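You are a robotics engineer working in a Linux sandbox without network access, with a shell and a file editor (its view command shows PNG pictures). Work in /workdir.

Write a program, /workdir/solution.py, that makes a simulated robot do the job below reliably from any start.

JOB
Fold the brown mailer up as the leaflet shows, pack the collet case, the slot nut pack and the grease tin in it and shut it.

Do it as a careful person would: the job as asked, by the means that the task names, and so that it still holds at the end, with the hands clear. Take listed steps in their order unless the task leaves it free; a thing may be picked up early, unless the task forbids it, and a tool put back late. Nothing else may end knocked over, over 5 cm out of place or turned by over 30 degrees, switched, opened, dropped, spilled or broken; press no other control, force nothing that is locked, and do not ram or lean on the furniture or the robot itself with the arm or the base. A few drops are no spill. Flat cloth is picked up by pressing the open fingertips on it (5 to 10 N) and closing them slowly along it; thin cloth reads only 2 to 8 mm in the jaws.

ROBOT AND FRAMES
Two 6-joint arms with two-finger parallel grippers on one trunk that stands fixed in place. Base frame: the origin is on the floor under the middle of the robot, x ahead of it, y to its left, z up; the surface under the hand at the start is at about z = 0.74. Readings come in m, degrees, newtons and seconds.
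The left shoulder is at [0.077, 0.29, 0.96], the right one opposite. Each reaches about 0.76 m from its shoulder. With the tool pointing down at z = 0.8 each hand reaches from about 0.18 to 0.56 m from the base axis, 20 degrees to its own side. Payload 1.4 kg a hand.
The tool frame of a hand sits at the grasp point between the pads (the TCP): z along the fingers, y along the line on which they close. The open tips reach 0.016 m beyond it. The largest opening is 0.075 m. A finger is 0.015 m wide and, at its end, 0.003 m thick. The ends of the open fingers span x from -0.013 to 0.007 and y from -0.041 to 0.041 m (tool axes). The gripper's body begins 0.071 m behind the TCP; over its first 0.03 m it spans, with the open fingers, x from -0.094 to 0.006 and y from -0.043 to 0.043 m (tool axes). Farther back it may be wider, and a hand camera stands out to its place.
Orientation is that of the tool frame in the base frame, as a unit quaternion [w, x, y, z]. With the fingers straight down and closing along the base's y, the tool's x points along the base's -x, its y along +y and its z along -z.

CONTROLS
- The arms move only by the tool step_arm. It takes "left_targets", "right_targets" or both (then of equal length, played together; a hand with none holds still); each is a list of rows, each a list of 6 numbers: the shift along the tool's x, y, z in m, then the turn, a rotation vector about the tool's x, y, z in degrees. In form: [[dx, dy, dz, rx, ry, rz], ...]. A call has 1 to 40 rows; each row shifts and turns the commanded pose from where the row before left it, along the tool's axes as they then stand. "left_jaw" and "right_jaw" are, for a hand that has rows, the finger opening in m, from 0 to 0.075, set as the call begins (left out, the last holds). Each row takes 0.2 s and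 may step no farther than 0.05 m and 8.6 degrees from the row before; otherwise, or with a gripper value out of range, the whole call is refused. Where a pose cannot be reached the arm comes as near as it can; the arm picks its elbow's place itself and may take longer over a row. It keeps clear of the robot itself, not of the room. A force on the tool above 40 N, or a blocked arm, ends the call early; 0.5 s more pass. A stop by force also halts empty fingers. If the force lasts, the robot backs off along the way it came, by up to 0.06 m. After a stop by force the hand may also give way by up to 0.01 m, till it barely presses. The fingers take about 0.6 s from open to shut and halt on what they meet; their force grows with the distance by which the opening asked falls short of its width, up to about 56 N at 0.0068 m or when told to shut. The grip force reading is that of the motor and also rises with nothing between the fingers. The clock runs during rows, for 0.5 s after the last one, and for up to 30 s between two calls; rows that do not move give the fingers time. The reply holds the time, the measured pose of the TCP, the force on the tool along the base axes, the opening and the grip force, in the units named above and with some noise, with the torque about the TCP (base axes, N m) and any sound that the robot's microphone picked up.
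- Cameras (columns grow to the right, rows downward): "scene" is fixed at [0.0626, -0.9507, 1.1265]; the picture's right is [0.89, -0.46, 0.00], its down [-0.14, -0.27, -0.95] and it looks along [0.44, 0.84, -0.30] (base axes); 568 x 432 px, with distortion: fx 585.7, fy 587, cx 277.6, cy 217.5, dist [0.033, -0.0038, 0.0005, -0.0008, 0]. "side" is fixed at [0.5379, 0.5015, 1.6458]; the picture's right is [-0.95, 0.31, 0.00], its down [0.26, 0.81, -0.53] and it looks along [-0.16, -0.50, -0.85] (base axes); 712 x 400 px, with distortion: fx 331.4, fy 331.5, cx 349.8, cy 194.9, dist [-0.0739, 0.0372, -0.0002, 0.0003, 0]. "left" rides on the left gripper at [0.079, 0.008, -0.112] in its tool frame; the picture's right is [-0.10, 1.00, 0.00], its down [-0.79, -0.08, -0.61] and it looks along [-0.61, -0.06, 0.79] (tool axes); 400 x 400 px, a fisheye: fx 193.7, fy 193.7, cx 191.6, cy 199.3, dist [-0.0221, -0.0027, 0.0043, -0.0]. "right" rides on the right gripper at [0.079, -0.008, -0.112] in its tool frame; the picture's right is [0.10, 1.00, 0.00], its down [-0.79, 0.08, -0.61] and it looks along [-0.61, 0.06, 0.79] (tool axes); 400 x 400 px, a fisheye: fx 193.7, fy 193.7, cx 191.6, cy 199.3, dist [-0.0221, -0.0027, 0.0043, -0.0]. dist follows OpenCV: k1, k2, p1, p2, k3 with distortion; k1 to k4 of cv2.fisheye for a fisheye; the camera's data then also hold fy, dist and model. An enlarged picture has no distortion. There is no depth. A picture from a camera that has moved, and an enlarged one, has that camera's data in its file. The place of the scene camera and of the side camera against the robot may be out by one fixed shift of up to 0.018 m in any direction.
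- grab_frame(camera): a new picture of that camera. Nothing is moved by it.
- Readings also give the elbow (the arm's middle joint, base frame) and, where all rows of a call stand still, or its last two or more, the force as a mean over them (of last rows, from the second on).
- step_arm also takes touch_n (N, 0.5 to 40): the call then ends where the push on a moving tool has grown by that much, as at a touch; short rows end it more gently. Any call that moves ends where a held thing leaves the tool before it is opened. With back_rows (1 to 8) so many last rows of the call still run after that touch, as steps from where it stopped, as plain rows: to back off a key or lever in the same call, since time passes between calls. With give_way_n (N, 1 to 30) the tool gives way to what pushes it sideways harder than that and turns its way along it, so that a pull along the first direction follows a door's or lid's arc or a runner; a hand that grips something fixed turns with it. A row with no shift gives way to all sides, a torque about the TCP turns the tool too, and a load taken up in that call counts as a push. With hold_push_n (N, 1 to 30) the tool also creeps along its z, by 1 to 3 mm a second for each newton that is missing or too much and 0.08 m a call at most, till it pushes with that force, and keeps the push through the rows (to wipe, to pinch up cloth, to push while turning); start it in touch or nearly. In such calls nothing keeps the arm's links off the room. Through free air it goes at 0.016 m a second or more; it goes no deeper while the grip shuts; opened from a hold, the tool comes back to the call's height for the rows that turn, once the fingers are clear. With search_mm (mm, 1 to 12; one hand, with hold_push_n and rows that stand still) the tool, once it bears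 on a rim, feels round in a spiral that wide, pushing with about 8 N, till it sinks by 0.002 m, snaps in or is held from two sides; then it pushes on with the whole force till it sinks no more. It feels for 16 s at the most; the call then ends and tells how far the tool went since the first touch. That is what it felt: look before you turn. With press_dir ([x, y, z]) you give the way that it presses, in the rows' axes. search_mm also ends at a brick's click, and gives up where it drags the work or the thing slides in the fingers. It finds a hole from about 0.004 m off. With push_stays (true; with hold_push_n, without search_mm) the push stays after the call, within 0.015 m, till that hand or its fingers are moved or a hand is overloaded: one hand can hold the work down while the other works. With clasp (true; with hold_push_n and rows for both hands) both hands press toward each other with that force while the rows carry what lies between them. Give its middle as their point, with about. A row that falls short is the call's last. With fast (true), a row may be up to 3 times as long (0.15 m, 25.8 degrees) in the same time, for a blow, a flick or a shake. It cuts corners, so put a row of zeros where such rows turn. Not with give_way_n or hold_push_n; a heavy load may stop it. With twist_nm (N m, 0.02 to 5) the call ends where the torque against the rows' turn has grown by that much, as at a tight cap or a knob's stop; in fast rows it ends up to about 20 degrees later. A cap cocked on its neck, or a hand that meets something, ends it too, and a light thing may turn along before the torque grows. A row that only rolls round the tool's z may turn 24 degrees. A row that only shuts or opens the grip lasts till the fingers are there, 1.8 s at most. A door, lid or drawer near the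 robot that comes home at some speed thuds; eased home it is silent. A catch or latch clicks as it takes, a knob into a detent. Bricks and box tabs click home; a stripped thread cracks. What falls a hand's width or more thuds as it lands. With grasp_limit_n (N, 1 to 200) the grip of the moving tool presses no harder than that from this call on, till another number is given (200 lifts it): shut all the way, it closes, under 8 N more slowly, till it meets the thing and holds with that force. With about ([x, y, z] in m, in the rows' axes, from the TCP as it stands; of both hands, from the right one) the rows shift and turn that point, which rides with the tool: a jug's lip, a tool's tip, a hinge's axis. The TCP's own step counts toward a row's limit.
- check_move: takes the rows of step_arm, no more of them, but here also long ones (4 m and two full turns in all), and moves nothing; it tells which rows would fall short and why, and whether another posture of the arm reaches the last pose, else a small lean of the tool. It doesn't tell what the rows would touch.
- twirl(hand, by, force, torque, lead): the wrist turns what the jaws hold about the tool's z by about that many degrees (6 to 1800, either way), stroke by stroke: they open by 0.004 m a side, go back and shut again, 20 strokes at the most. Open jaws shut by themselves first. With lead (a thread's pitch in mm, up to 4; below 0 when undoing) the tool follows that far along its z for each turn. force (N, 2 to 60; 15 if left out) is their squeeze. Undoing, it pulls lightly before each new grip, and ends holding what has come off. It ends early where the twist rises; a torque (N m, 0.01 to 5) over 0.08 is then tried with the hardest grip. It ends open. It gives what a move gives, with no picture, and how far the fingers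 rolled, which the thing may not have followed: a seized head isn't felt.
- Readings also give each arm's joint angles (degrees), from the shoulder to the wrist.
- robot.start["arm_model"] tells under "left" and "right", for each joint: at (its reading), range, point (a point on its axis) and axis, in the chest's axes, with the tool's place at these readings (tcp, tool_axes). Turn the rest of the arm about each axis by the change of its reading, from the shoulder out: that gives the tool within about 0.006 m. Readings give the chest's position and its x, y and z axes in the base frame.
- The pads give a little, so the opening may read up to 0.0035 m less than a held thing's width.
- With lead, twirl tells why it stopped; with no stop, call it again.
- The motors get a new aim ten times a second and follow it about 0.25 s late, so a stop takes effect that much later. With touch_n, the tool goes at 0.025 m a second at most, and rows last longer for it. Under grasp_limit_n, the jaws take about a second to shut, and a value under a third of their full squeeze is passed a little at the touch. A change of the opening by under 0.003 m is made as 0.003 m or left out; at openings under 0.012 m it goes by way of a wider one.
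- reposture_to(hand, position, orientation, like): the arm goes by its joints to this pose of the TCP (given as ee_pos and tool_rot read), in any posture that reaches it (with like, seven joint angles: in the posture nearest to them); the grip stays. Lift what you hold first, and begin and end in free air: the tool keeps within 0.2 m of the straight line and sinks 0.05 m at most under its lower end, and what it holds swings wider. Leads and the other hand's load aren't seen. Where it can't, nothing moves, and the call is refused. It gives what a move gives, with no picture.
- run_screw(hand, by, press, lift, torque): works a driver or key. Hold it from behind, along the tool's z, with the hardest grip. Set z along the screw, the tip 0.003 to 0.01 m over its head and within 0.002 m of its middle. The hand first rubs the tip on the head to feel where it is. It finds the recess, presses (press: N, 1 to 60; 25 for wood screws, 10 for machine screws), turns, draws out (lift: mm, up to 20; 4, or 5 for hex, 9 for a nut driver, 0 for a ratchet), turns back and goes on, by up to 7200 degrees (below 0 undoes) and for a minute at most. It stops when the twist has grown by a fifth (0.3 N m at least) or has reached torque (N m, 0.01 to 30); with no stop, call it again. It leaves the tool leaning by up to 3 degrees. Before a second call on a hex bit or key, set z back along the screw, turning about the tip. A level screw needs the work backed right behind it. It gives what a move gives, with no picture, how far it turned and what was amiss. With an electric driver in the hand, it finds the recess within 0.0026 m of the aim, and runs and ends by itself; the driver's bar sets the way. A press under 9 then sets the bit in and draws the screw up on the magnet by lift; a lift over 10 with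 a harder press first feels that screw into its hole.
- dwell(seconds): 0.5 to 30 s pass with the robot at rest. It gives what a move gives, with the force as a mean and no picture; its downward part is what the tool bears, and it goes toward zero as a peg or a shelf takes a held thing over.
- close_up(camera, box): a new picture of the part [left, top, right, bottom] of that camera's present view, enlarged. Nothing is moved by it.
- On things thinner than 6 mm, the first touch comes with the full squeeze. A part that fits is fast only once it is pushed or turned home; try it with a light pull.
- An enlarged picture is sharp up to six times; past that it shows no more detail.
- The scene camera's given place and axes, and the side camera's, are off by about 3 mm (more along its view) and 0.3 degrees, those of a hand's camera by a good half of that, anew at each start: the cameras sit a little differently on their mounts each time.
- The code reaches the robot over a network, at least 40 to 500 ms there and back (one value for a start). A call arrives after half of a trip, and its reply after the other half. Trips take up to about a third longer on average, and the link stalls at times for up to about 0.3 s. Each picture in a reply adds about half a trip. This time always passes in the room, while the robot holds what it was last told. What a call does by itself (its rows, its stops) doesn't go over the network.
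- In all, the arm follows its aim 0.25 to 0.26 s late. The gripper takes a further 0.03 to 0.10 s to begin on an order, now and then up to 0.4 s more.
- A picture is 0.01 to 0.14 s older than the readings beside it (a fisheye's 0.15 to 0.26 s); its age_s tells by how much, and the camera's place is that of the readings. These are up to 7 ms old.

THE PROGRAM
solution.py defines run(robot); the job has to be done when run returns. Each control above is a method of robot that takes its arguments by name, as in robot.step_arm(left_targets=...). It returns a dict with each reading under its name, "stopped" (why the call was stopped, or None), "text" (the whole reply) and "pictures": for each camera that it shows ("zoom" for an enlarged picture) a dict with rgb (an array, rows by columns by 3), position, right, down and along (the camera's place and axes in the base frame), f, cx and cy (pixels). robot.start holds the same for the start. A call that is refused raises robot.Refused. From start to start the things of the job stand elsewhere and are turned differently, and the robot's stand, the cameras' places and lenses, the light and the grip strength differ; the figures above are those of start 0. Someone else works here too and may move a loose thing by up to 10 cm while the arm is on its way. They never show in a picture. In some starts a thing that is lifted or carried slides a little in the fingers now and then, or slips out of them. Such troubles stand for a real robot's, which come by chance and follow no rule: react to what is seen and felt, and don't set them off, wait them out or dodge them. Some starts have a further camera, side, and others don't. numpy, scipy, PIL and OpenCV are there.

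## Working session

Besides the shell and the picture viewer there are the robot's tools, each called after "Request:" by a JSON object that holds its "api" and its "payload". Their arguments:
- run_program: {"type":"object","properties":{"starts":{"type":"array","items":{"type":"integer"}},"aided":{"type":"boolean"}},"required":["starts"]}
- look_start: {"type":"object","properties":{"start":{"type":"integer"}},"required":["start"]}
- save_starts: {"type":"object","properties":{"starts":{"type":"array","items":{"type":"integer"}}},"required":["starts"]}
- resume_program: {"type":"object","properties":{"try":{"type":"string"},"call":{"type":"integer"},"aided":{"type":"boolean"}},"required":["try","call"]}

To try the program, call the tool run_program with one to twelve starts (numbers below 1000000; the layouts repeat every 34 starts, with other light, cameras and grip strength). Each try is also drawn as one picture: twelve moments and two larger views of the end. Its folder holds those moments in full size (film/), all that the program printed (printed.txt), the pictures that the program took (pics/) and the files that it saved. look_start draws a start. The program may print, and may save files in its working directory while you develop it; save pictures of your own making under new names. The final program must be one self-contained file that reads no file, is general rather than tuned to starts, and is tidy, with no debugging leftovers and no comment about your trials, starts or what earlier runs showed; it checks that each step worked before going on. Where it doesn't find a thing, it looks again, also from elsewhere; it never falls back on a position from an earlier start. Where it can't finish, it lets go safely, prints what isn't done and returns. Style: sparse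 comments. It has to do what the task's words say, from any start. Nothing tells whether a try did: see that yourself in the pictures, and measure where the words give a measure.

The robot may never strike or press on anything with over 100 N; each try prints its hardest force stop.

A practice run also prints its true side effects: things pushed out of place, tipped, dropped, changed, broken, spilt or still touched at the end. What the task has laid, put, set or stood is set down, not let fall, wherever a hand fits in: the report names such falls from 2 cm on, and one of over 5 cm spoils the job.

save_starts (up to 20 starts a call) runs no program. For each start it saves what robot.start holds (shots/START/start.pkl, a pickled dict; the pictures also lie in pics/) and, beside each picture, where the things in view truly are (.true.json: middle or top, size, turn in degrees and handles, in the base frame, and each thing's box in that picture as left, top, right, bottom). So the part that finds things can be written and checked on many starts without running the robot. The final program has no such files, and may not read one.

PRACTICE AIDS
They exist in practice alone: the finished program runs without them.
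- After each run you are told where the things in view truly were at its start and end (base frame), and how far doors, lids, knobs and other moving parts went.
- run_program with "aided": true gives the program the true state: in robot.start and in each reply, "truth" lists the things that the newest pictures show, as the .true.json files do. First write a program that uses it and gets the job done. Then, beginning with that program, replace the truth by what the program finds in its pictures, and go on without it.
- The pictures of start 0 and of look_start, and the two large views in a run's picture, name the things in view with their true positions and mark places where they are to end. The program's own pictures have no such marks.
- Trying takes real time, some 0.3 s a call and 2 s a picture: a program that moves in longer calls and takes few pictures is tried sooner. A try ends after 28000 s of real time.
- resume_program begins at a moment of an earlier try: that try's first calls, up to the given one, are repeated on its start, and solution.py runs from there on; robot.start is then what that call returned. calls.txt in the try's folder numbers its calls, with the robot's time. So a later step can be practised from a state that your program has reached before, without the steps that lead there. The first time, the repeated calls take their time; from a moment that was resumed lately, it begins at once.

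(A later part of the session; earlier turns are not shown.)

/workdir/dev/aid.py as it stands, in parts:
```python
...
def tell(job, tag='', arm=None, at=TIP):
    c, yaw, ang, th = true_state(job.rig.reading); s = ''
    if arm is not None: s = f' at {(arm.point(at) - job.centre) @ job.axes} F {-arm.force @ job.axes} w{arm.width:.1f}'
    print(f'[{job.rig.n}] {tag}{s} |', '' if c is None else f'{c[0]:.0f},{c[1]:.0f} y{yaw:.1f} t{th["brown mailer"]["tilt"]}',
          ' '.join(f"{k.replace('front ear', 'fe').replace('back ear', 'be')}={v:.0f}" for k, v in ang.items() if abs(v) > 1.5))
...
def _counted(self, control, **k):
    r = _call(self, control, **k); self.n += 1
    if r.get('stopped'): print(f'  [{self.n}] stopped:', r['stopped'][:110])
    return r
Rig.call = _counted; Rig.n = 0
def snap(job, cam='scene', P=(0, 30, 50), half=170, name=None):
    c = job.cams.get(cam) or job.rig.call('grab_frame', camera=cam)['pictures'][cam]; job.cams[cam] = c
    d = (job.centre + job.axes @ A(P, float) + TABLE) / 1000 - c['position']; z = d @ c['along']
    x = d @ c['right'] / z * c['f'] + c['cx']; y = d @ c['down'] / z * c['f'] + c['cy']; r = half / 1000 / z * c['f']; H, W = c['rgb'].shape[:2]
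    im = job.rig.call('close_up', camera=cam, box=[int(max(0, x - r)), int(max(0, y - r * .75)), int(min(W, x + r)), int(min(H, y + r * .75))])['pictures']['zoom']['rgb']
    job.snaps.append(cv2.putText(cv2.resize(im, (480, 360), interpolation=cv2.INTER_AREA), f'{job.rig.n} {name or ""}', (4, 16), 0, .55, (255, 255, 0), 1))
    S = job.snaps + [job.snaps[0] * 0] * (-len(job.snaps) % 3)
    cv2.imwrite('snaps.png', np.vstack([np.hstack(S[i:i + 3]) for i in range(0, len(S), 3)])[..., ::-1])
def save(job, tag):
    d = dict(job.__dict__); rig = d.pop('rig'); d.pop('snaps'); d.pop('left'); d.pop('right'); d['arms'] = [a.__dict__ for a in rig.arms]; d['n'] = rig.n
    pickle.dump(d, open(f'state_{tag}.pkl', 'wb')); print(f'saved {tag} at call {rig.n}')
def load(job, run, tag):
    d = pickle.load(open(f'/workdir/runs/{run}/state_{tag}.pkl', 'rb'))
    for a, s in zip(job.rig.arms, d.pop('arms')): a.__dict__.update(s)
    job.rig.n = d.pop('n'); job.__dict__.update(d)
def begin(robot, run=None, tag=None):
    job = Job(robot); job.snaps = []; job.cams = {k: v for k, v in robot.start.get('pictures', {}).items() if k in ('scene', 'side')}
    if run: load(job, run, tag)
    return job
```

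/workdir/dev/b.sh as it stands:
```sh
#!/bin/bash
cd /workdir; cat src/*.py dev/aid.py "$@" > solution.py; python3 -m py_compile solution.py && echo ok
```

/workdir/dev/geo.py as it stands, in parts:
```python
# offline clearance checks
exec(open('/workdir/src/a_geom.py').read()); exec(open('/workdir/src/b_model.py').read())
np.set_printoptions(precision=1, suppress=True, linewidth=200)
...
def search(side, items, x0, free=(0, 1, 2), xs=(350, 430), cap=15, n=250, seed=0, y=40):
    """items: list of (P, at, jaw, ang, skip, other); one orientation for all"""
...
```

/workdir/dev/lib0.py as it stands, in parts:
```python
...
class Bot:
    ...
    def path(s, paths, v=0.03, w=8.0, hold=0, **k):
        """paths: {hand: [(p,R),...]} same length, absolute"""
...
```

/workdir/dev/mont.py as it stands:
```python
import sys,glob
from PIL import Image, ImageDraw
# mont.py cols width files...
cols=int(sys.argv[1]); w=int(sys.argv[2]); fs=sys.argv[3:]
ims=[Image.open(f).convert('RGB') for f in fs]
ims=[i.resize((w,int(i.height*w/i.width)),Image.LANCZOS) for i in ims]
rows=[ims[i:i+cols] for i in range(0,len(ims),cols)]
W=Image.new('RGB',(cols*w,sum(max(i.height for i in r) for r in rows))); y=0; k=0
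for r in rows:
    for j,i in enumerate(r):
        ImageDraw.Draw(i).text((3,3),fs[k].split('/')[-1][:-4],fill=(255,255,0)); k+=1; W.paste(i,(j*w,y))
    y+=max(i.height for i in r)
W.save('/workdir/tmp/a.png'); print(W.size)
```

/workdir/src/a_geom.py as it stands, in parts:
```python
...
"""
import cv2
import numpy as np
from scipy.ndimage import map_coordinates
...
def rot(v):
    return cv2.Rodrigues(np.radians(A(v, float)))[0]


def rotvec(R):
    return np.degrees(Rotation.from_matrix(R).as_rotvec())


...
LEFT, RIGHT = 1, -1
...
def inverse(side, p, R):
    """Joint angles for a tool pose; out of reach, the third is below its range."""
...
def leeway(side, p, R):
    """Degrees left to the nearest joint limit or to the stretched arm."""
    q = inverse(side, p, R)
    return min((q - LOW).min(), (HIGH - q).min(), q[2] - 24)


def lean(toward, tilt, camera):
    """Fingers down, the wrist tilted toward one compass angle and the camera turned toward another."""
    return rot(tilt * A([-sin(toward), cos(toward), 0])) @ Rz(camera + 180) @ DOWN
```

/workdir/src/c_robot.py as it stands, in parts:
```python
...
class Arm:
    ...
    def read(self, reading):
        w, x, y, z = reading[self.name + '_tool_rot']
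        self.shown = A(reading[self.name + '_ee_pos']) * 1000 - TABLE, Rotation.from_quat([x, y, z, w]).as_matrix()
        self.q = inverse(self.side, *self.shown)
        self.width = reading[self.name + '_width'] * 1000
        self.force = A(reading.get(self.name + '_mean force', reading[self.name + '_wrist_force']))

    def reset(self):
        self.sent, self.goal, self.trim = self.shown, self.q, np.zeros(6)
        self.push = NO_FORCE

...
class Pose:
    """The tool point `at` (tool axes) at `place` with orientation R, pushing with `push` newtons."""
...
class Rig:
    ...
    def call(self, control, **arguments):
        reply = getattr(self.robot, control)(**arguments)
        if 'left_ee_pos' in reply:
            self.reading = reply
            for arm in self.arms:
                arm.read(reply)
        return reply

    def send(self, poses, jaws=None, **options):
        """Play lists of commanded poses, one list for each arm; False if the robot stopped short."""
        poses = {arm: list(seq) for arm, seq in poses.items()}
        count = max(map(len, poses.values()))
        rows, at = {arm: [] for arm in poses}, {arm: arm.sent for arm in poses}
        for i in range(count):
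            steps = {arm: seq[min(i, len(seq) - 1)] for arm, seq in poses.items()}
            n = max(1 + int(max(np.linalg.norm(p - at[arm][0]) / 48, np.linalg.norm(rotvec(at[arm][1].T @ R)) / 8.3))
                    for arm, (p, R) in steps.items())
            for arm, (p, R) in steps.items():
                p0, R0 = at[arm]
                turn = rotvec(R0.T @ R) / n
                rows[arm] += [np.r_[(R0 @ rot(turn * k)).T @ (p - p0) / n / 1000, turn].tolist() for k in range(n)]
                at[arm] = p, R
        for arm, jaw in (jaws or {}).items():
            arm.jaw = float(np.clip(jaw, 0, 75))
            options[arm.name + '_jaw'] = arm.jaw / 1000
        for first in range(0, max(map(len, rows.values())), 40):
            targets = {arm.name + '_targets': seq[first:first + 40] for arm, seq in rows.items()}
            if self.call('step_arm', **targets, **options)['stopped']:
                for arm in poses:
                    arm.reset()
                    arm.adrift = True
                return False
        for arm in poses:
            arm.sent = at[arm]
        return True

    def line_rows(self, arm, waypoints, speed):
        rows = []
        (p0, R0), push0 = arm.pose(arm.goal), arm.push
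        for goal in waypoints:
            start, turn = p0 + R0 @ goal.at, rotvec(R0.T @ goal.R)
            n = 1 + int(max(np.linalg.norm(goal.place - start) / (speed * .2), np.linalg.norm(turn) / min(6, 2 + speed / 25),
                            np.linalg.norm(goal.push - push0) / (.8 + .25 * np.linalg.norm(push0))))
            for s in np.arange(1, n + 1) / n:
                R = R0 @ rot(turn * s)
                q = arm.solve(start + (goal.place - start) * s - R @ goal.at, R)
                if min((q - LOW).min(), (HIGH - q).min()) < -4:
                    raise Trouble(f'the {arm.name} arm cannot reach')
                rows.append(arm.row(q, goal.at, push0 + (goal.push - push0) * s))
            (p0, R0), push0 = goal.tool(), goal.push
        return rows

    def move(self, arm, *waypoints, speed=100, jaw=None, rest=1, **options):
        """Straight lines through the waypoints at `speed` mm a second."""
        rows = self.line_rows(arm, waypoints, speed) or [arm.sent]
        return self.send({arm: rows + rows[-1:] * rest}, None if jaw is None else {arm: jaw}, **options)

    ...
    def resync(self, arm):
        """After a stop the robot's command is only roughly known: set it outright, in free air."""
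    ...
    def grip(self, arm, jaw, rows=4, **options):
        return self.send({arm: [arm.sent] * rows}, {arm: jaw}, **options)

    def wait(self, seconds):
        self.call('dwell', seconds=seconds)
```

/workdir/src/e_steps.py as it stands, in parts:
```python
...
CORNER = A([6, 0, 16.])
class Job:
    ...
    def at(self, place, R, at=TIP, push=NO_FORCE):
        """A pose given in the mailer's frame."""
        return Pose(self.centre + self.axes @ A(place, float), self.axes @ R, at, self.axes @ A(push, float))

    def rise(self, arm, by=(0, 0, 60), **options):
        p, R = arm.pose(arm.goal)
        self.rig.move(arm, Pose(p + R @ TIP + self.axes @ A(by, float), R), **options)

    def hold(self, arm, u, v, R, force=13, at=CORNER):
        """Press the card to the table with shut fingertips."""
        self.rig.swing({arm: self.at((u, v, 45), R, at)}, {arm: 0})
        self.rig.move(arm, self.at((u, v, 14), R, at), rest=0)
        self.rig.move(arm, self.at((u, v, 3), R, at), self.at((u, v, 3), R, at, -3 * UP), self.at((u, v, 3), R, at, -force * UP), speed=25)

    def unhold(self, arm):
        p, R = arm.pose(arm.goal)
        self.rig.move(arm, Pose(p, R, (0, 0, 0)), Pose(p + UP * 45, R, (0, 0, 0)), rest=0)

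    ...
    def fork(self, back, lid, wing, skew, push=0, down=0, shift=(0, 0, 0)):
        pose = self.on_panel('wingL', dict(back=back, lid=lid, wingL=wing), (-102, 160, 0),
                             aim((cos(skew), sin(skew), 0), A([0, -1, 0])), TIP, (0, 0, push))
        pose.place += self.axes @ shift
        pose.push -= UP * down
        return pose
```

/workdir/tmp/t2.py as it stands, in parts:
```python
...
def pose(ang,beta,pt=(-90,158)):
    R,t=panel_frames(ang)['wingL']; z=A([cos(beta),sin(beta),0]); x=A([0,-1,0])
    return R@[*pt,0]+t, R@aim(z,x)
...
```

```bash
cd /workdir; python3 -c "
import json
t=json.load(open('shots/9/pics/000_side.true.json'))
t=t if isinstance(t,list) else t.get('things',t)
for x in t: print(json.dumps(x)[:420])
" | head -30; ls runs/003_start0/pics runs/004_start0/pics | head -40
```

```text
{"name": "brown mailer", "centre": [0.358, 0.008, 0.741], "size": [0.186, 0.108, 0.003], "yaw": -91.0, "tilt": 0, "foot_top_z": [0.74, 0.743], "box": [345, 205, 408, 274]}
{"name": "collet case", "centre": [0.331, -0.247, 0.75], "size": [0.064, 0.042, 0.02], "yaw": 106.0, "tilt": 0, "foot_top_z": [0.74, 0.76], "box": [343, 151, 347, 160]}
{"name": "brown mailer inside", "top": [0.362, 0.008, 0.743], "size": [0.142, 0.081], "yaw": -91.0}
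{"name": "slot nut pack", "centre": [0.457, -0.354, 0.751], "size": [0.056, 0.038, 0.022], "yaw": -76.0, "tilt": 0, "foot_top_z": [0.74, 0.762], "box": [294, 133, 314, 154]}
{"name": "grease tin", "centre": [0.347, 0.286, 0.749], "size": [0.044, 0.044, 0.019], "yaw": -118.0, "tilt": 0, "foot_top_z": [0.74, 0.759], "box": [412, 328, 434, 351]}
{"name": "brown mailer right inner wall", "centre": [0.354, -0.171, 0.741], "handles": [[0.353, -0.189, 0.741]], "moves": "turns", "axis": [-1.0, 0.02, 0.0], "pivot": [0.354, -0.145, 0.741], "now": 0.0, "shut_open": [90.0, 0.0], "box": [336, 174, 372, 194]}
{"name": "brown mailer right wall top", "centre": [0.354, -0.142, 0.741], "moves": "turns", "axis": [-1.0, 0.02, 0.0], "pivot": [0.355, -0.138, 0.741], "now": 0.0, "shut_open": [90.0, 0.0], "box": [340, 189, 362, 196]}
{"name": "brown mailer left front ear", "centre": [0.281, 0.123, 0.741], "handles": [[0.286, 0.141, 0.741]], "moves": "turns", "axis": [1.0, -0.02, 0.0], "pivot": [0.279, 0.1, 0.741], "now": -0.0, "shut_open": [90.0, 0.0], "box": [409, 256, 430, 280]}
{"name": "brown mailer left outer wall", "centre": [0.361, 0.128, 0.741], "moves": "turns", "axis": [1.0, -0.02, 0.0], "pivot": [0.36, 0.101, 0.741], "now": -0.0, "shut_open": [90.0, 0.0], "box": [365, 262, 416, 295]}
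{"name": "brown mailer left wall top", "centre": [0.361, 0.158, 0.741], "moves": "turns", "axis": [1.0, -0.02, 0.0], "pivot": [0.361, 0.154, 0.741], "now": 0.0, "shut_open": [90.0, 0.0], "box": [373, 283, 416, 296]}
{"name": "brown mailer right outer wall", "centre": [0.355, -0.112, 0.741], "moves": "turns", "axis": [-1.0, 0.02, 0.0], "pivot": [0.356, -0.085, 0.741], "now": -0.0, "shut_open": [90.0, 0.0], "box": [338, 191, 370, 211]}
{"name": "brown mailer left inner wall", "centre": [0.362, 0.187, 0.741], "handles": [[0.362, 0.205, 0.741]], "moves": "turns", "axis": [1.0, -0.02, 0.0], "pivot": [0.361, 0.161, 0.741], "now": 0.0, "shut_open": [90.0, 0.0], "box": [374, 285, 423, 317]}
{"name": "brown mailer front wall", "centre": [0.278, 0.01, 0.741], "moves": "turns", "axis": [0.02, 1.0, 0.0], "pivot": [0.304, 0.009, 0.741], "now": 0.0, "shut_open": [90.0, 0.0], "box": [391, 216, 428, 262]}
{"name": "brown mailer right front ear", "centre": [0.276, -0.104, 0.741], "handles": [[0.28, -0.122, 0.741]], "moves": "turns", "axis": [-1.0, 0.02, 0.0], "pivot": [0.275, -0.08, 0.741], "now": -0.0, "shut_open": [90.0, 0.0]}
{"name": "brown mailer right back ear", "centre": [0.434, -0.107, 0.741], "handles": [[0.43, -0.126, 0.741]], "moves": "turns", "axis": [-1.0, 0.02, 0.0], "pivot": [0.437, -0.084, 0.741], "now": 0.0, "shut_open": [90.0, 0.0], "box": [325, 198, 344, 217]}
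{"name": "brown mailer left back ear", "centre": [0.44, 0.12, 0.741], "handles": [[0.436, 0.138, 0.741]], "moves": "turns", "axis": [1.0, -0.02, 0.0], "pivot": [0.441, 0.096, 0.741], "now": 0.0, "shut_open": [90.0, 0.0], "box": [345, 273, 370, 296]}
runs/003_start0/pics:
000_left.json
000_left.png
000_right.json
000_right.png
000_scene.json
000_scene.png
000_side.json
000_side.png
001_zoom.json
001_zoom.png
002_zoom.json
002_zoom.png
003_zoom.json
003_zoom.png
004_zoom.json
004_zoom.png
005_zoom.json
005_zoom.png
006_zoom.json
006_zoom.png
007_zoom.json
007_zoom.png

runs/004_start0/pics:
000_left.json
000_left.png
000_right.json
000_right.png
000_scene.json
000_scene.png
000_side.json
000_side.png
002_zoom.json
002_zoom.png
005_zoom.json
005_zoom.png
007_zoom.json
007_zoom.png
010_zoom.json
```

```bash
cd /workdir; python3 dev/mont.py 3 500 runs/003_start0/pics/00[1-6]_zoom.png
```

```text
(1500, 882)
```

View /workdir/tmp/a.png

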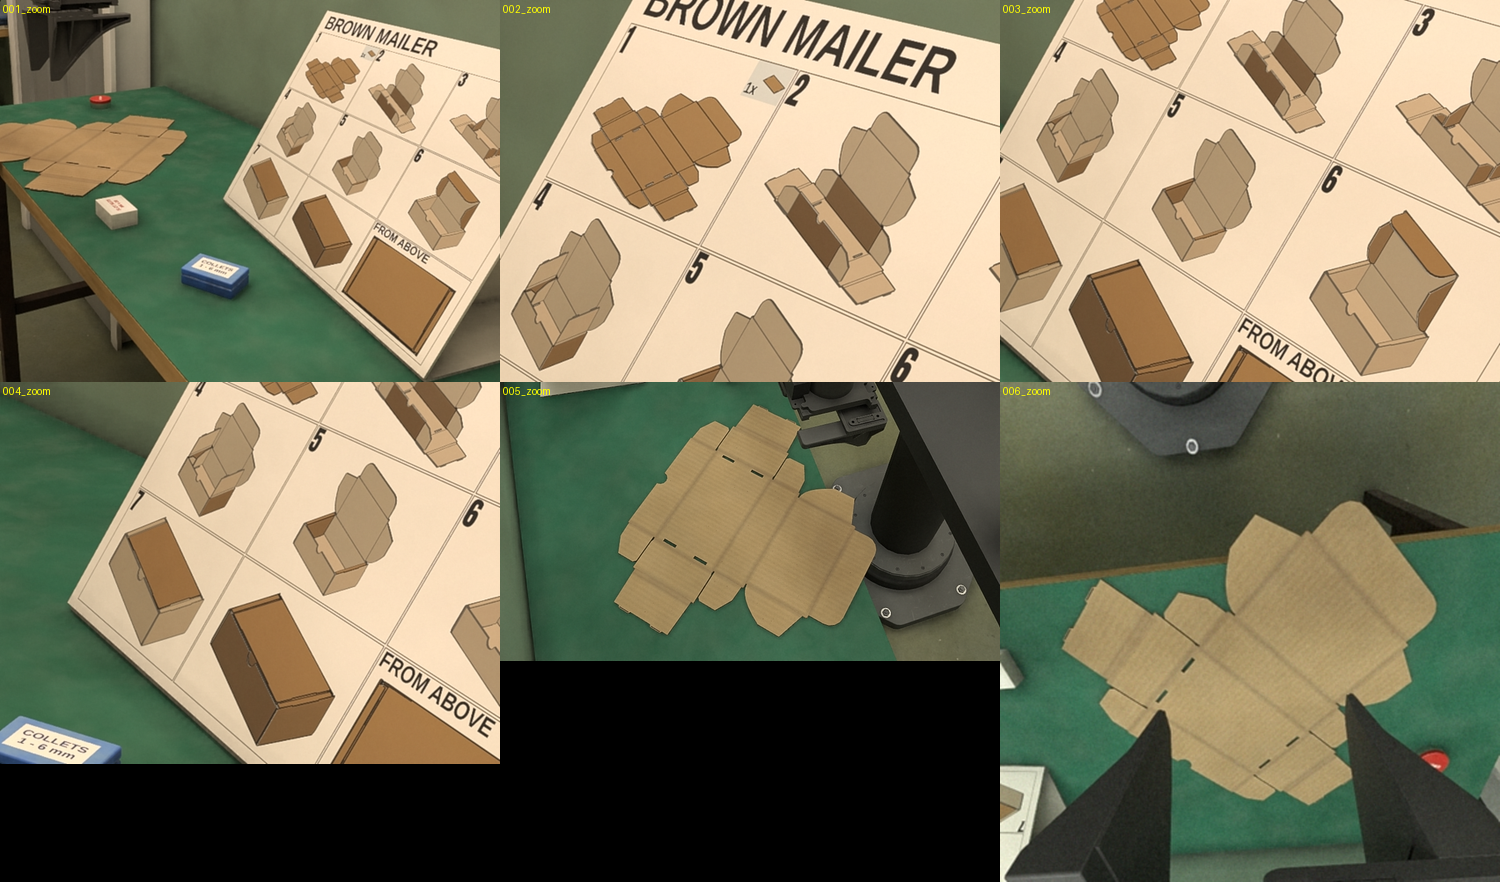

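```bash
cd /workdir; head -12 runs/022_start9/printed.txt | cut -c1-400; tail -32 runs/021_start9/printed.txt | cut -c1-220; sed -n 22,50p runs/021_start9/calls.txt
```

```text
[31] (110, 4, -3, -28, 1, 3) at [-103.     6.8   96.1] F [ 1.  -1.8 -1.3] w2.2 | 340,-2 y-91.8 t0 wingL=-2
t: 66.0
left_ee_pos: [0.3674, 0.1217, 0.847]
left_tool_rot: [0.464, 0.69, 0.493, -0.255]
left_wrist_force: [1.8, 1.0, 1.3]
left_moment: [-0.33, 0.09, -0.06]
left_width: 0.0022
left_gripper_force: 60.3
left_joint angles: [10.3, 13.7, 0.0, 141.7, -6.3, 30.8, -80.6]
left_elbow: [0.141, 0.2849, 1.2172]
right_ee_pos: [0.2693, -0.1356, 0.8026]
right_tool_rot: [0.275, -0.595, 0.748, -0.107]
[4] hold at [ 13.9 158.2  -1.7] F [ -0.    0.1 -13.7] w0.0 | 358,8 y-91.2 t0 
[7] in at [-122.3  162.4   -0.6] F [ 6.4  1.7 -3.4] w75.0 | 358,8 y-91.2 t0 
[8] up 3 at [-122.5  163.1    1.9] F [5.3 0.9 1.4] w75.0 | 358,8 y-91.2 t0 wingL=2
[9] up 9 at [-122.1  163.2    6.1] F [5.6 1.2 1.2] w75.0 | 358,8 y-91.2 t0 wingL=7
[10] up 12 at [-121.7  163.2    8.2] F [5.9 1.4 1.6] w75.0 | 358,8 y-91.2 t0 wingL=10
[11] up 16 at [-120.9  163.2   11.3] F [6.4 1.6 1.5] w75.0 | 358,8 y-91.2 t0 wingL=14
[12] up 21 at [-119.9  163.2   14.4] F [6.2 0.5 1.5] w75.0 | 358,8 y-91.2 t0 wingL=18
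[13] up 27 at [-118.   163.    18.6] F [6.7 1.3 0.3] w75.0 | 358,8 y-91.2 t0 wingL=24
[14] up 35 at [-115.7  163.    23.3] F [ 7.2  1.3 -0.6] w75.0 | 358,8 y-91.2 t0 wingL=32
[15] off at [-137.7  166.1   21.4] F [-0.3 -1.1  0.2] w75.0 | 358,8 y-91.2 t0 wingL=11
[18] low at [-145.   160.     3.8] F [-0.7  0.6 -0.2] w24.2 | 358,8 y-91.2 t0 wingL=11
[19] under at [-113.6  161.    -0.5] F [ 1.2 -2.3  0.9] w24.2 | 358,8 y-91.2 t0 wingL=15
[20] shut at [-103.7  161.7   13.9] F [ 2.6 -0.1 -0.9] w2.0 | 358,8 y-91.2 t0 wingL=33
[24] hold at [  4.6 -20.   -3.4] F [  0.1   0.  -19.3] w0.0 | 358,6 y-91.3 t0 wingL=33
saved a at call 24
[25] (25, 3, 25, 0, 2) at [-101.8  146.3   49.6] F [-1.9 -2.   3.3] w2.2 | 358,6 y-91.3 t0 wingL=27 back=18 lid=6
[26] (60, 4, 15, -15, 2) at [-105.8   98.8   93.4] F [ 2.7 -3.3  2.7] w2.2 | 358,6 y-91.9 t0 wingL=17 back=58 lid=5
[27] (85, 4, 5, -23, 2) at [-108.1   57.6  102.3] F [ 3.4 -4.   4.4] w2.2 | 358,5 y-92.0 t0 wingL=8 back=85 lid=3
[31] hold at [ 13.9 -50.3  -2.8] F [  0.1  -1.6 -19. ] w0.0 | 346,-1 y-92.9 t2 wingL=7 front=2 back=80 lid=6
[32] (100, 4, 0, -27, 2) at [-102.6   26.3  102.2] F [ 0.1 -2.5  2.5] w2.2 | 346,-1 y-92.8 t1 wingL=2 front=2 back=95 lid=5
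[33] (110, 4, -3, -28, 1, 3) at [-105.2    8.5   95.4] F [ 1.8 -2.6 -1.9] w2.2 | 344,0 y-91.9 t0 wingL=-2 back=107 lid=5
[35] gone at [-105.2    8.5   95.4] F [ 1.6 -2.4 -1.5] w2.2 | 344,0 y-91.9 t0 wingL=-2 back=106 lid=5
[36] (125, 4, -6, -27, 0, 3.5) at [-104.7    5.9   95.7] F [ 1.5 -0.9 -1.7] w2.2 | 343,-1 y-91.2 t0 wingL=-3 back=107 lid=6
[37] (140, 6, -10, -24, 0, 3.5) at [-105.     6.2   95.4] F [ 1.5  0.  -2.5] w2.2 | 343,-1 y-91.2 t0 wingL=-3 back=107 lid=6
[39] waited at [-104.9    6.    95.3] F [ 1.2 -1.4 -1.8] w2.2 | 343,-1 y-91.2 t0 wingL=-3 back=107 lid=6
[40] (120, 0, -6, -27, 0, 1) at [-111.4   60.1  106.9] F [-1.5  1.7  0.1] w2.0 | 358,9 y-93.2 t2 wingL=5 back=83 lid=5
[41] (100, 0, -3, -27) at [-118.    95.6   95. ] F [-0.5  1.3  0.8] w2.0 | 370,8 y-89.5 t1 wingL=5 lid=3 back=68
[42] (80, 0, 3, -23) at [-122.8  126.4   79.1] F [-1.2  2.7  0.2] w2.0 | 400,-9 y-76.9 t2 back=54
[43] open at [-122.2  127.    80.3] F [-0.6  1.5 -0.3] w30.0 | 402,-9 y-76.5 t0 wingL=3 back=54
[44] out at [-184.   129.7  105.6] F [ 0.1 -0.8  0.5] w30.0 | 402,-9 y-76.6 t0 wingL=3 back=54
saved b at call 45
22 44.3 s step_arm
23 45.5 s step_arm
24 50.0 s step_arm
25 52.4 s step_arm
26 55.2 s step_arm
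27 57.5 s step_arm
28 59.7 s step_arm
29 61.1 s step_arm
30 62.2 s step_arm
31 66.8 s step_arm
32 68.8 s step_arm
33 70.3 s step_arm
34 70.6 s close_up
35 73.7 s step_arm
36 74.7 s step_arm
37 75.6 s step_arm
38 75.9 s close_up
39 84.8 s dwell
40 87.1 s step_arm
41 89.3 s step_arm
42 91.5 s step_arm
43 93.2 s step_arm
44 95.1 s step_arm
45 95.3 s close_up
```

```bash
cd /workdir; python3 - <<'E'
s=open('dev/aid.py').read()
s=s.replace("""    if r.get('stopped'): print(f'  [{self.n}] stopped:', r['stopped'][:110])
""","""    if r.get('stopped'): print(f'  [{self.n}] stopped:', r['stopped'][:110])
    odd = [l for l in r.get('text', '').split('\\n') if l.strip() and not l.startswith(('t:', 'left_', 'right_', 'chest', 'left joints allow', 'right joints allow', 'truth'))]
    if odd and control not in ('close_up', 'grab_frame'): print(f'  [{self.n}] text:', ' / '.join(odd)[:300])
""")
open('dev/aid.py','w').write(s)
E
cat > dev/x2.py <<'E'
def run(robot):
    job = begin(robot, '021_start9', 'a'); rig = job.rig; L, R = rig.arms
    for p in ((25, 3, 25, 0, 2), (60, 4, 15, -15, 2), (85, 4, 5, -23, 2)):
        rig.move(L, job.fork(*p), speed=50)
    job.unhold(R); job.hold(R, 10, -45, lean(-75, 38, -8), 20)
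    for p in ((100, 4, 0, -27, 2), (110, 4, -3, -28, 1, 3)):
        rig.move(L, job.fork(*p), speed=50)
    print(list(rig.reading))
    p, O = R.pose(R.goal); rig.move(R, Pose(p + O @ CORNER, O, CORNER), job.at((40, -70, 12), O, CORNER), job.at((190, -70, 40), O, CORNER)); tell(job, 'gone', R)
    print(R.goal, R.q)
    for p in ((125, 4, -6, -27, 0, 3.5),):
        rig.move(L, job.fork(*p), speed=50); tell(job, f'{p}', L)
E
dev/b.sh dev/x2.py
```

```text
ok
```

Request:
{"api": "resume_program", "payload": {"try": "021_start9", "call": 24, "aided": true}}

```text
start 9: the program ran to its end; ended at 74 s after 11 calls; force stops 0; side effects: mailer left dust is still touched; picture: runs/023_start9/film.png
truly, at the start (base frame, m): brown mailer middle [0.358, 0.008, 0.741], turned -91.0 degrees; collet case middle [0.331, -0.247, 0.75], turned 106.0 degrees; brown mailer inside top [0.362, 0.008, 0.743], turned -91.0 degrees; slot nut pack middle [0.457, -0.354, 0.751], turned -76.0 degrees; grease tin middle [0.347, 0.286, 0.749], turned -118.0 degrees; brown mailer right inner wall middle [0.354, -0.171, 0.741], turned to 0.0 degrees (shut 90.0, open 0.0); brown mailer right wall top middle [0.354, -0.142, 0.741], turned to 0.0 degrees (shut 90.0, open 0.0); brown mailer left front ear middle [0.281, 0.123, 0.741], turned to -0.0 degrees (shut 90.0, open 0.0); brown mailer left outer wall middle [0.361, 0.128, 0.741], turned to -0.0 degrees (shut 90.0, open 0.0); brown mailer left wall top middle [0.361, 0.158, 0.741], turned to 0.0 degrees (shut 90.0, open 0.0); brown mailer right outer wall middle [0.355, -0.112, 0.741], turned to -0.0 degrees (shut 90.0, open 0.0); brown mailer left inner wall middle [0.362, 0.187, 0.741], turned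 to 0.0 degrees (shut 90.0, open 0.0); brown mailer front wall middle [0.278, 0.01, 0.741], turned to 0.0 degrees (shut 90.0, open 0.0); brown mailer right front ear middle [0.276, -0.104, 0.741], turned to -0.0 degrees (shut 90.0, open 0.0); brown mailer right back ear middle [0.434, -0.107, 0.741], turned to 0.0 degrees (shut 90.0, open 0.0); brown mailer left back ear middle [0.44, 0.12, 0.741], turned to 0.0 degrees (shut 90.0, open 0.0)
truly, at the end (base frame, m): brown mailer middle [0.344, 0.0, 0.742], turned -92.0 degrees; collet case middle [0.331, -0.247, 0.75], turned 106.0 degrees; brown mailer inside top [0.348, 0.0, 0.743], turned -92.0 degrees; slot nut pack middle [0.457, -0.354, 0.751], turned -76.0 degrees; grease tin middle [0.347, 0.286, 0.749], turned -118.0 degrees; brown mailer left lid wing middle [0.366, 0.1, 0.842], turned to -2.0 degrees (shut 90.0, open 0.0); brown mailer front wall middle [0.264, 0.002, 0.742], turned to 1.4 degrees (shut 90.0, open 0.0); brown mailer left back ear middle [0.395, 0.112, 0.766], turned to 0.1 degrees (shut 90.0, open 0.0); brown mailer back wall middle [0.391, -0.002, 0.767], turned to 107.1 degrees (shut 90.0, open 0.0); brown mailer lid middle [0.363, -0.001, 0.841], turned to 5.4 degrees (shut 90.0, open 0.0); brown mailer left outer wall middle [0.348, 0.12, 0.742], turned to 0.1 degrees (shut 90.0, open 0.0); brown mailer left wall top middle [0.349, 0.15, 0.742], turned to -0.0 degrees (shut 90.0, open 0.0); brown mailer right front ear middle [0.262, -0.111, 0.742], turned to 0.1 degrees (shut 90.0, open 0.0); brown mailer left inner wall middle [0.35, 0.179, 0.742], turned to -0.0 degrees (shut 90.0, open 0.0); brown mailer right outer wall middle [0.341, -0.12, 0.742], turned to 0.2 degrees (shut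 90.0, open 0.0); brown mailer left front ear middle [0.269, 0.116, 0.742], turned to 0.2 degrees (shut 90.0, open 0.0)
truly, parts that move: brown mailer right inner wall turns from 90 (shut) to 0 (open) degrees: 0 at the start, 0 to 0 on the way, 0 at the end; brown mailer right wall top turns from 90 (shut) to 0 (open) degrees: 0 at the start, 0 to 0 on the way, 0 at the end; brown mailer left front ear turns from 90 (shut) to 0 (open) degrees: -0 at the start, -0 to 0.2 on the way, 0.2 at the end; brown mailer left outer wall turns from 90 (shut) to 0 (open) degrees: -0 at the start, -0 to 0.1 on the way, 0.1 at the end; brown mailer left wall top turns from 90 (shut) to 0 (open) degrees: 0 at the start, 0 to 0 on the way, -0 at the end; brown mailer right outer wall turns from 90 (shut) to 0 (open) degrees: -0 at the start, -0 to 0.2 on the way, 0.2 at the end; brown mailer left inner wall turns from 90 (shut) to 0 (open) degrees: 0 at the start, 0 to 0 on the way, -0 at the end; brown mailer front wall turns from 90 (shut) to 0 (open) degrees: 0 at the start, 0 to 1.8 on the way, 1.4 at the end
['stopped', 'text', 't', 'left_ee_pos', 'left_tool_rot', 'left_wrist_force', 'left_moment', 'left_width', 'left_gripper_force', 'left_joint angles', 'left_elbow', 'right_ee_pos', 'right_tool_rot', 'right_wrist_force', 'right_moment', 'right_width', 'right_gripper_force', 'right_joint angles', 'right_elbow', "left joints allow a turn about the tool's z of", 'chest position', 'chest axes', 'truth', 'pictures']
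  [34] text: right hand out of reach, approached as far as the arm can: row 11 (row 11: the arm would meet the other arm; short by 0.002 m and 6.0 degrees)
[34] gone at [ 16.9 -49.9   7.9] F [-0.9  1.   0. ] w0.0 | 344,0 y-91.9 t0 wingL=-2 back=107 lid=5
[ 41.1  34.5 111.4  54.8 120.8  61.3] [ 64.5  43.5 102.6  28.1 125.9  18.3]
  [35] text: left hand out of reach, approached as far as the arm can: row 1 (row 1: the arm would meet the other arm; short by 0.005 m and 3.0 degrees)
[35] (125, 4, -6, -27, 0, 3.5) at [-105.     7.9   95.6] F [ 0.8 -1.3 -2.1] w2.2 | 344,0 y-91.9 t0 wingL=-2 back=107 lid=5
```

```bash
cd /workdir; python3 - <<'E'
s=open('src/c_robot.py').read()
old=s[s.index("        rows, at = {arm: [] for arm in poses}"):s.index("    def line_rows")]
new='''        rows, path = {arm: [] for arm in poses}, {arm: [arm.sent] for arm in poses}
        for i in range(count):
            steps = {arm: (path[arm][-1], seq[min(i, len(seq) - 1)]) for arm, seq in poses.items()}
            n = max(1 + int(max(np.linalg.norm(p - p0) / 48, np.linalg.norm(rotvec(R0.T @ R)) / 8.3))
                    for (p0, R0), (p, R) in steps.values())
            for arm, ((p0, R0), (p, R)) in steps.items():
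                turn = rotvec(R0.T @ R) / n
                for k in range(1, n + 1):
                    rows[arm].append(np.r_[path[arm][-1][1].T @ (p - p0) / n / 1000, turn].tolist())
                    path[arm].append((p0 + (p - p0) * k / n, R0 @ rot(turn * k)))
        for arm, jaw in (jaws or {}).items():
            arm.jaw = float(np.clip(jaw, 0, 75))
            options[arm.name + '_jaw'] = arm.jaw / 1000
        for first in range(0, max(map(len, rows.values())), 40):
            targets = {arm.name + '_targets': seq[first:first + 40] for arm, seq in rows.items()}
            reply = self.call('step_arm', **targets, **options)
            short = re.search(r'out of reach.*?row (\\d+)', reply['text'])
            if reply['stopped'] or short:
                for arm in poses:
                    arm.reset()
                    arm.adrift = True
                    if not reply['stopped']:
                        arm.sent = path[arm][first + int(short[1]) - 1]
                return False
        for arm in poses:
            arm.sent = path[arm][-1]
        return True

'''
s=s.replace(old,new); open('src/c_robot.py','w').write(s)
s=open('src/a_geom.py').read().replace("import cv2\n","import re\n\nimport cv2\n",1); open('src/a_geom.py','w').write(s)
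E
cat > dev/x2.py <<'E'
def run(robot):
    job = begin(robot, '021_start9', 'a'); rig = job.rig; L, R = rig.arms
    for p in ((25, 3, 25, 0, 2), (60, 4, 15, -15, 2), (85, 4, 5, -23, 2), (100, 4, 0, -27, 1, 2), (106, 2, 0, -27, 0, 4)):
        rig.move(L, job.fork(*p), speed=50); tell(job, f'{p}', L)
    job.unhold(R); job.rise(R, (150, -60, 0)); tell(job, 'gone', L)
    for p in ((115, 2, -3, -28, 0, 4), (128, 3, -6, -27, 0, 4), (140, 4, -10, -24, 0, 4), (143, 4, -10, -24, 0, 5)):
        rig.move(L, job.fork(*p, shift=(0, -10, 0)), speed=50); tell(job, f'{p} {leeway(LEFT, *L.shown):.0f}', L)
    snap(job)
    rig.wait(8); tell(job, 'waited', L)
    for p in ((120, 0, -6, -27, 0, 2), (100, 0, -3, -27, 0, 1), (84, -3, 0, -23)):
        rig.move(L, job.fork(*p, shift=(0, -10, 0)), speed=50); tell(job, f'{p}', L)
    rig.grip(L, 30); tell(job, 'open', L)
    rig.move(L, job.fork(84, -3, 0, -23, shift=(-60, -10, 25))); tell(job, 'out', L); snap(job)
    for a in rig.arms:
        g = a.goal; a.adrift = True; t = rig.reading['t']; rig.resync(a); print(a.adrift, rig.reading['t'] - t, inverse(a.side, *a.sent) - a.q, a.q - g)
    save(job, 'b')
E
dev/b.sh dev/x2.py
```

```text
ok
```

Request:
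{"api": "resume_program", "payload": {"try": "021_start9", "call": 24, "aided": true}}

```text
start 9: the program ran to its end; ended at 94 s after 21 calls; force stops 0; side effects: none; picture: runs/024_start9/film.png
truly, at the start (base frame, m): brown mailer middle [0.358, 0.008, 0.741], turned -91.0 degrees; collet case middle [0.331, -0.247, 0.75], turned 106.0 degrees; brown mailer inside top [0.362, 0.008, 0.743], turned -91.0 degrees; slot nut pack middle [0.457, -0.354, 0.751], turned -76.0 degrees; grease tin middle [0.347, 0.286, 0.749], turned -118.0 degrees; brown mailer right inner wall middle [0.354, -0.171, 0.741], turned to 0.0 degrees (shut 90.0, open 0.0); brown mailer right wall top middle [0.354, -0.142, 0.741], turned to 0.0 degrees (shut 90.0, open 0.0); brown mailer left front ear middle [0.281, 0.123, 0.741], turned to -0.0 degrees (shut 90.0, open 0.0); brown mailer left outer wall middle [0.361, 0.128, 0.741], turned to -0.0 degrees (shut 90.0, open 0.0); brown mailer left wall top middle [0.361, 0.158, 0.741], turned to 0.0 degrees (shut 90.0, open 0.0); brown mailer right outer wall middle [0.355, -0.112, 0.741], turned to -0.0 degrees (shut 90.0, open 0.0); brown mailer left inner wall middle [0.362, 0.187, 0.741], turned to 0.0 degrees (shut 90.0, open 0.0); brown mailer front wall middle [0.278, 0.01, 0.741], turned to 0.0 degrees (shut 90.0, open 0.0); brown mailer right front ear middle [0.276, -0.104, 0.741], turned to -0.0 degrees (shut 90.0, open 0.0); brown mailer right back ear middle [0.434, -0.107, 0.741], turned to 0.0 degrees (shut 90.0, open 0.0); brown mailer left back ear middle [0.44, 0.12, 0.741], turned to 0.0 degrees (shut 90.0, open 0.0)
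truly, at the end (base frame, m): brown mailer middle [0.347, -0.012, 0.746], turned -91.0 degrees; collet case middle [0.331, -0.247, 0.75], turned 106.0 degrees; brown mailer inside top [0.351, -0.012, 0.747], turned -91.0 degrees; slot nut pack middle [0.457, -0.354, 0.751], turned -76.0 degrees; grease tin middle [0.347, 0.286, 0.749], turned -118.0 degrees; brown mailer right front ear middle [0.267, -0.125, 0.751], turned to 0.1 degrees (shut 90.0, open 0.0); brown mailer right wall top middle [0.346, -0.162, 0.754], turned to 2.1 degrees (shut 90.0, open 0.0); brown mailer right outer wall middle [0.346, -0.132, 0.752], turned to 2.5 degrees (shut 90.0, open 0.0); brown mailer left lid wing middle [0.422, 0.093, 0.846], turned to -0.5 degrees (shut 90.0, open 0.0); brown mailer right inner wall middle [0.345, -0.191, 0.759], turned to 1.7 degrees (shut 90.0, open 0.0); brown mailer right back ear middle [0.405, -0.125, 0.775], turned to -1.1 degrees (shut 90.0, open 0.0); brown mailer left back ear middle [0.408, 0.102, 0.765], turned to -1.3 degrees (shut 90.0, open 0.0); brown mailer front wall middle [0.267, -0.011, 0.746], turned to 0.3 degrees (shut 90.0, open 0.0); brown mailer left inner wall middle [0.349, 0.167, 0.743], turned to 0.6 degrees (shut 90.0, open 0.0); brown mailer right lid wing middle [0.42, -0.11, 0.854], turned to 0.1 degrees (shut 90.0, open 0.0); brown mailer left wall top middle [0.349, 0.138, 0.742], turned to 0.9 degrees (shut 90.0, open 0.0)
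truly, parts that move: brown mailer right inner wall turns from 90 (shut) to 0 (open) degrees: 0 at the start, 0 to 1.7 on the way, 1.7 at the end; brown mailer right wall top turns from 90 (shut) to 0 (open) degrees: 0 at the start, 0 to 2.1 on the way, 2.1 at the end; brown mailer left front ear turns from 90 (shut) to 0 (open) degrees: -0 at the start, -0 to 10.6 on the way, 10.6 at the end; brown mailer left outer wall turns from 90 (shut) to 0 (open) degrees: -0 at the start, -0 to 11.5 on the way, 2.2 at the end; brown mailer left wall top turns from 90 (shut) to 0 (open) degrees: 0 at the start, 0 to 0.9 on the way, 0.9 at the end; brown mailer right outer wall turns from 90 (shut) to 0 (open) degrees: -0 at the start, -1.2 to 2.5 on the way, 2.5 at the end; brown mailer left inner wall turns from 90 (shut) to 0 (open) degrees: 0 at the start, 0 to 0.6 on the way, 0.6 at the end; brown mailer front wall turns from 90 (shut) to 0 (open) degrees: 0 at the start, 0 to 0.3 on the way, 0.3 at the end
[25] (25, 3, 25, 0, 2) at [-101.8  146.5   49.5] F [-0.7 -2.4  3.7] w2.2 | 358,6 y-91.3 t0 wingL=27 back=18 lid=6
[26] (60, 4, 15, -15, 2) at [-105.8   98.7   93.3] F [ 1.6 -3.   3. ] w2.2 | 358,6 y-91.9 t0 wingL=17 back=58 lid=5
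[27] (85, 4, 5, -23, 2) at [-108.3   57.4  102.1] F [ 3.4 -1.8  3.9] w2.2 | 358,5 y-92.0 t0 wingL=8 back=85 lid=3
[28] (100, 4, 0, -27, 1, 2) at [-109.7   32.8   98.5] F [ 4.  -2.9  0.7] w2.2 | 358,5 y-91.9 t0 wingL=3 back=100 lid=4
[29] (106, 2, 0, -27, 0, 4) at [-110.3   25.9   96.6] F [ 3.1 -2.5 -0.8] w2.2 | 358,5 y-91.9 t0 wingL=3 back=104 lid=4
[31] gone at [-110.    25.7   96.7] F [ 2.6 -2.2 -2.5] w2.2 | 358,5 y-91.9 t0 wingL=2 lid=4
[32] (115, 2, -3, -28, 0, 4) 26 at [-107.8   -0.6   92.2] F [ 0.4 -1.3 -1.1] w2.2 | 349,2 y-89.3 t0 wingL=-4 lid=4
[33] (128, 3, -6, -27, 0, 4) 14 at [-107.7  -20.    80.8] F [ 2.2  1.4 -5.5] w2.2 | 346,2 y-90.6 t1 wingL=-6
[34] (140, 4, -10, -24, 0, 4) 8 at [-109.6  -29.2   68.5] F [ 1.5 -0.4 -4.7] w2.2 | 359,-3 y-85.4 t10 wingL=-20 outerL=10 beL=-13 feL=9
[35] (143, 4, -10, -24, 0, 5) 6 at [-110.3  -33.2   64.6] F [ 1.8 -0.7 -7.1] w2.2 | 359,-3 y-85.5 t11 wingL=-21 outerL=12 beL=-14 feL=11
[37] waited at [-110.1  -33.4   64.3] F [ 0.9 -1.4 -5.5] w2.2 | 359,-3 y-85.5 t11 wingL=-21 outerL=12 beL=-14 feL=11
[38] (120, 0, -6, -27, 0, 2) at [-106.4   -8.7   90.2] F [-0.5 -0.7  1.2] w2.0 | 341,1 y-91.8 t0 wingL=-5
[39] (100, 0, -3, -27, 0, 1) at [-105.2   23.5  100.7] F [0.5 0.  0.7] w2.0 | 338,0 y-92.9 t0 
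[40] (84, -3, 0, -23) at [-103.8   58.   103.7] F [-0.2  1.7  0.3] w2.0 | 348,-11 y-90.4 t5 outerL=2
[41] open at [-102.4   57.6  105. ] F [-0.5  1.2 -0.2] w30.0 | 347,-12 y-90.6 t2 topR=2 outerR=2 innerR=2 outerL=2
[42] out at [-160.8   57.5  132.6] F [-1.7  0.3 -0.9] w30.0 | 347,-12 y-90.5 t2 topR=2 outerR=2 innerR=2
False 1.4000000000000057 [-0.2 -0.7 -0.4  0.5 -0.1 -0.2] [ 0.4 -0.7  0.2  0.2  0.2  1. ]
False 0.8999999999999915 [ 0.2 -0.7 -0.5  0.5  0.2  0.2] [-0.7 -2.2  0.4  2.9 -0.1 -0.7]
saved b at call 45
```

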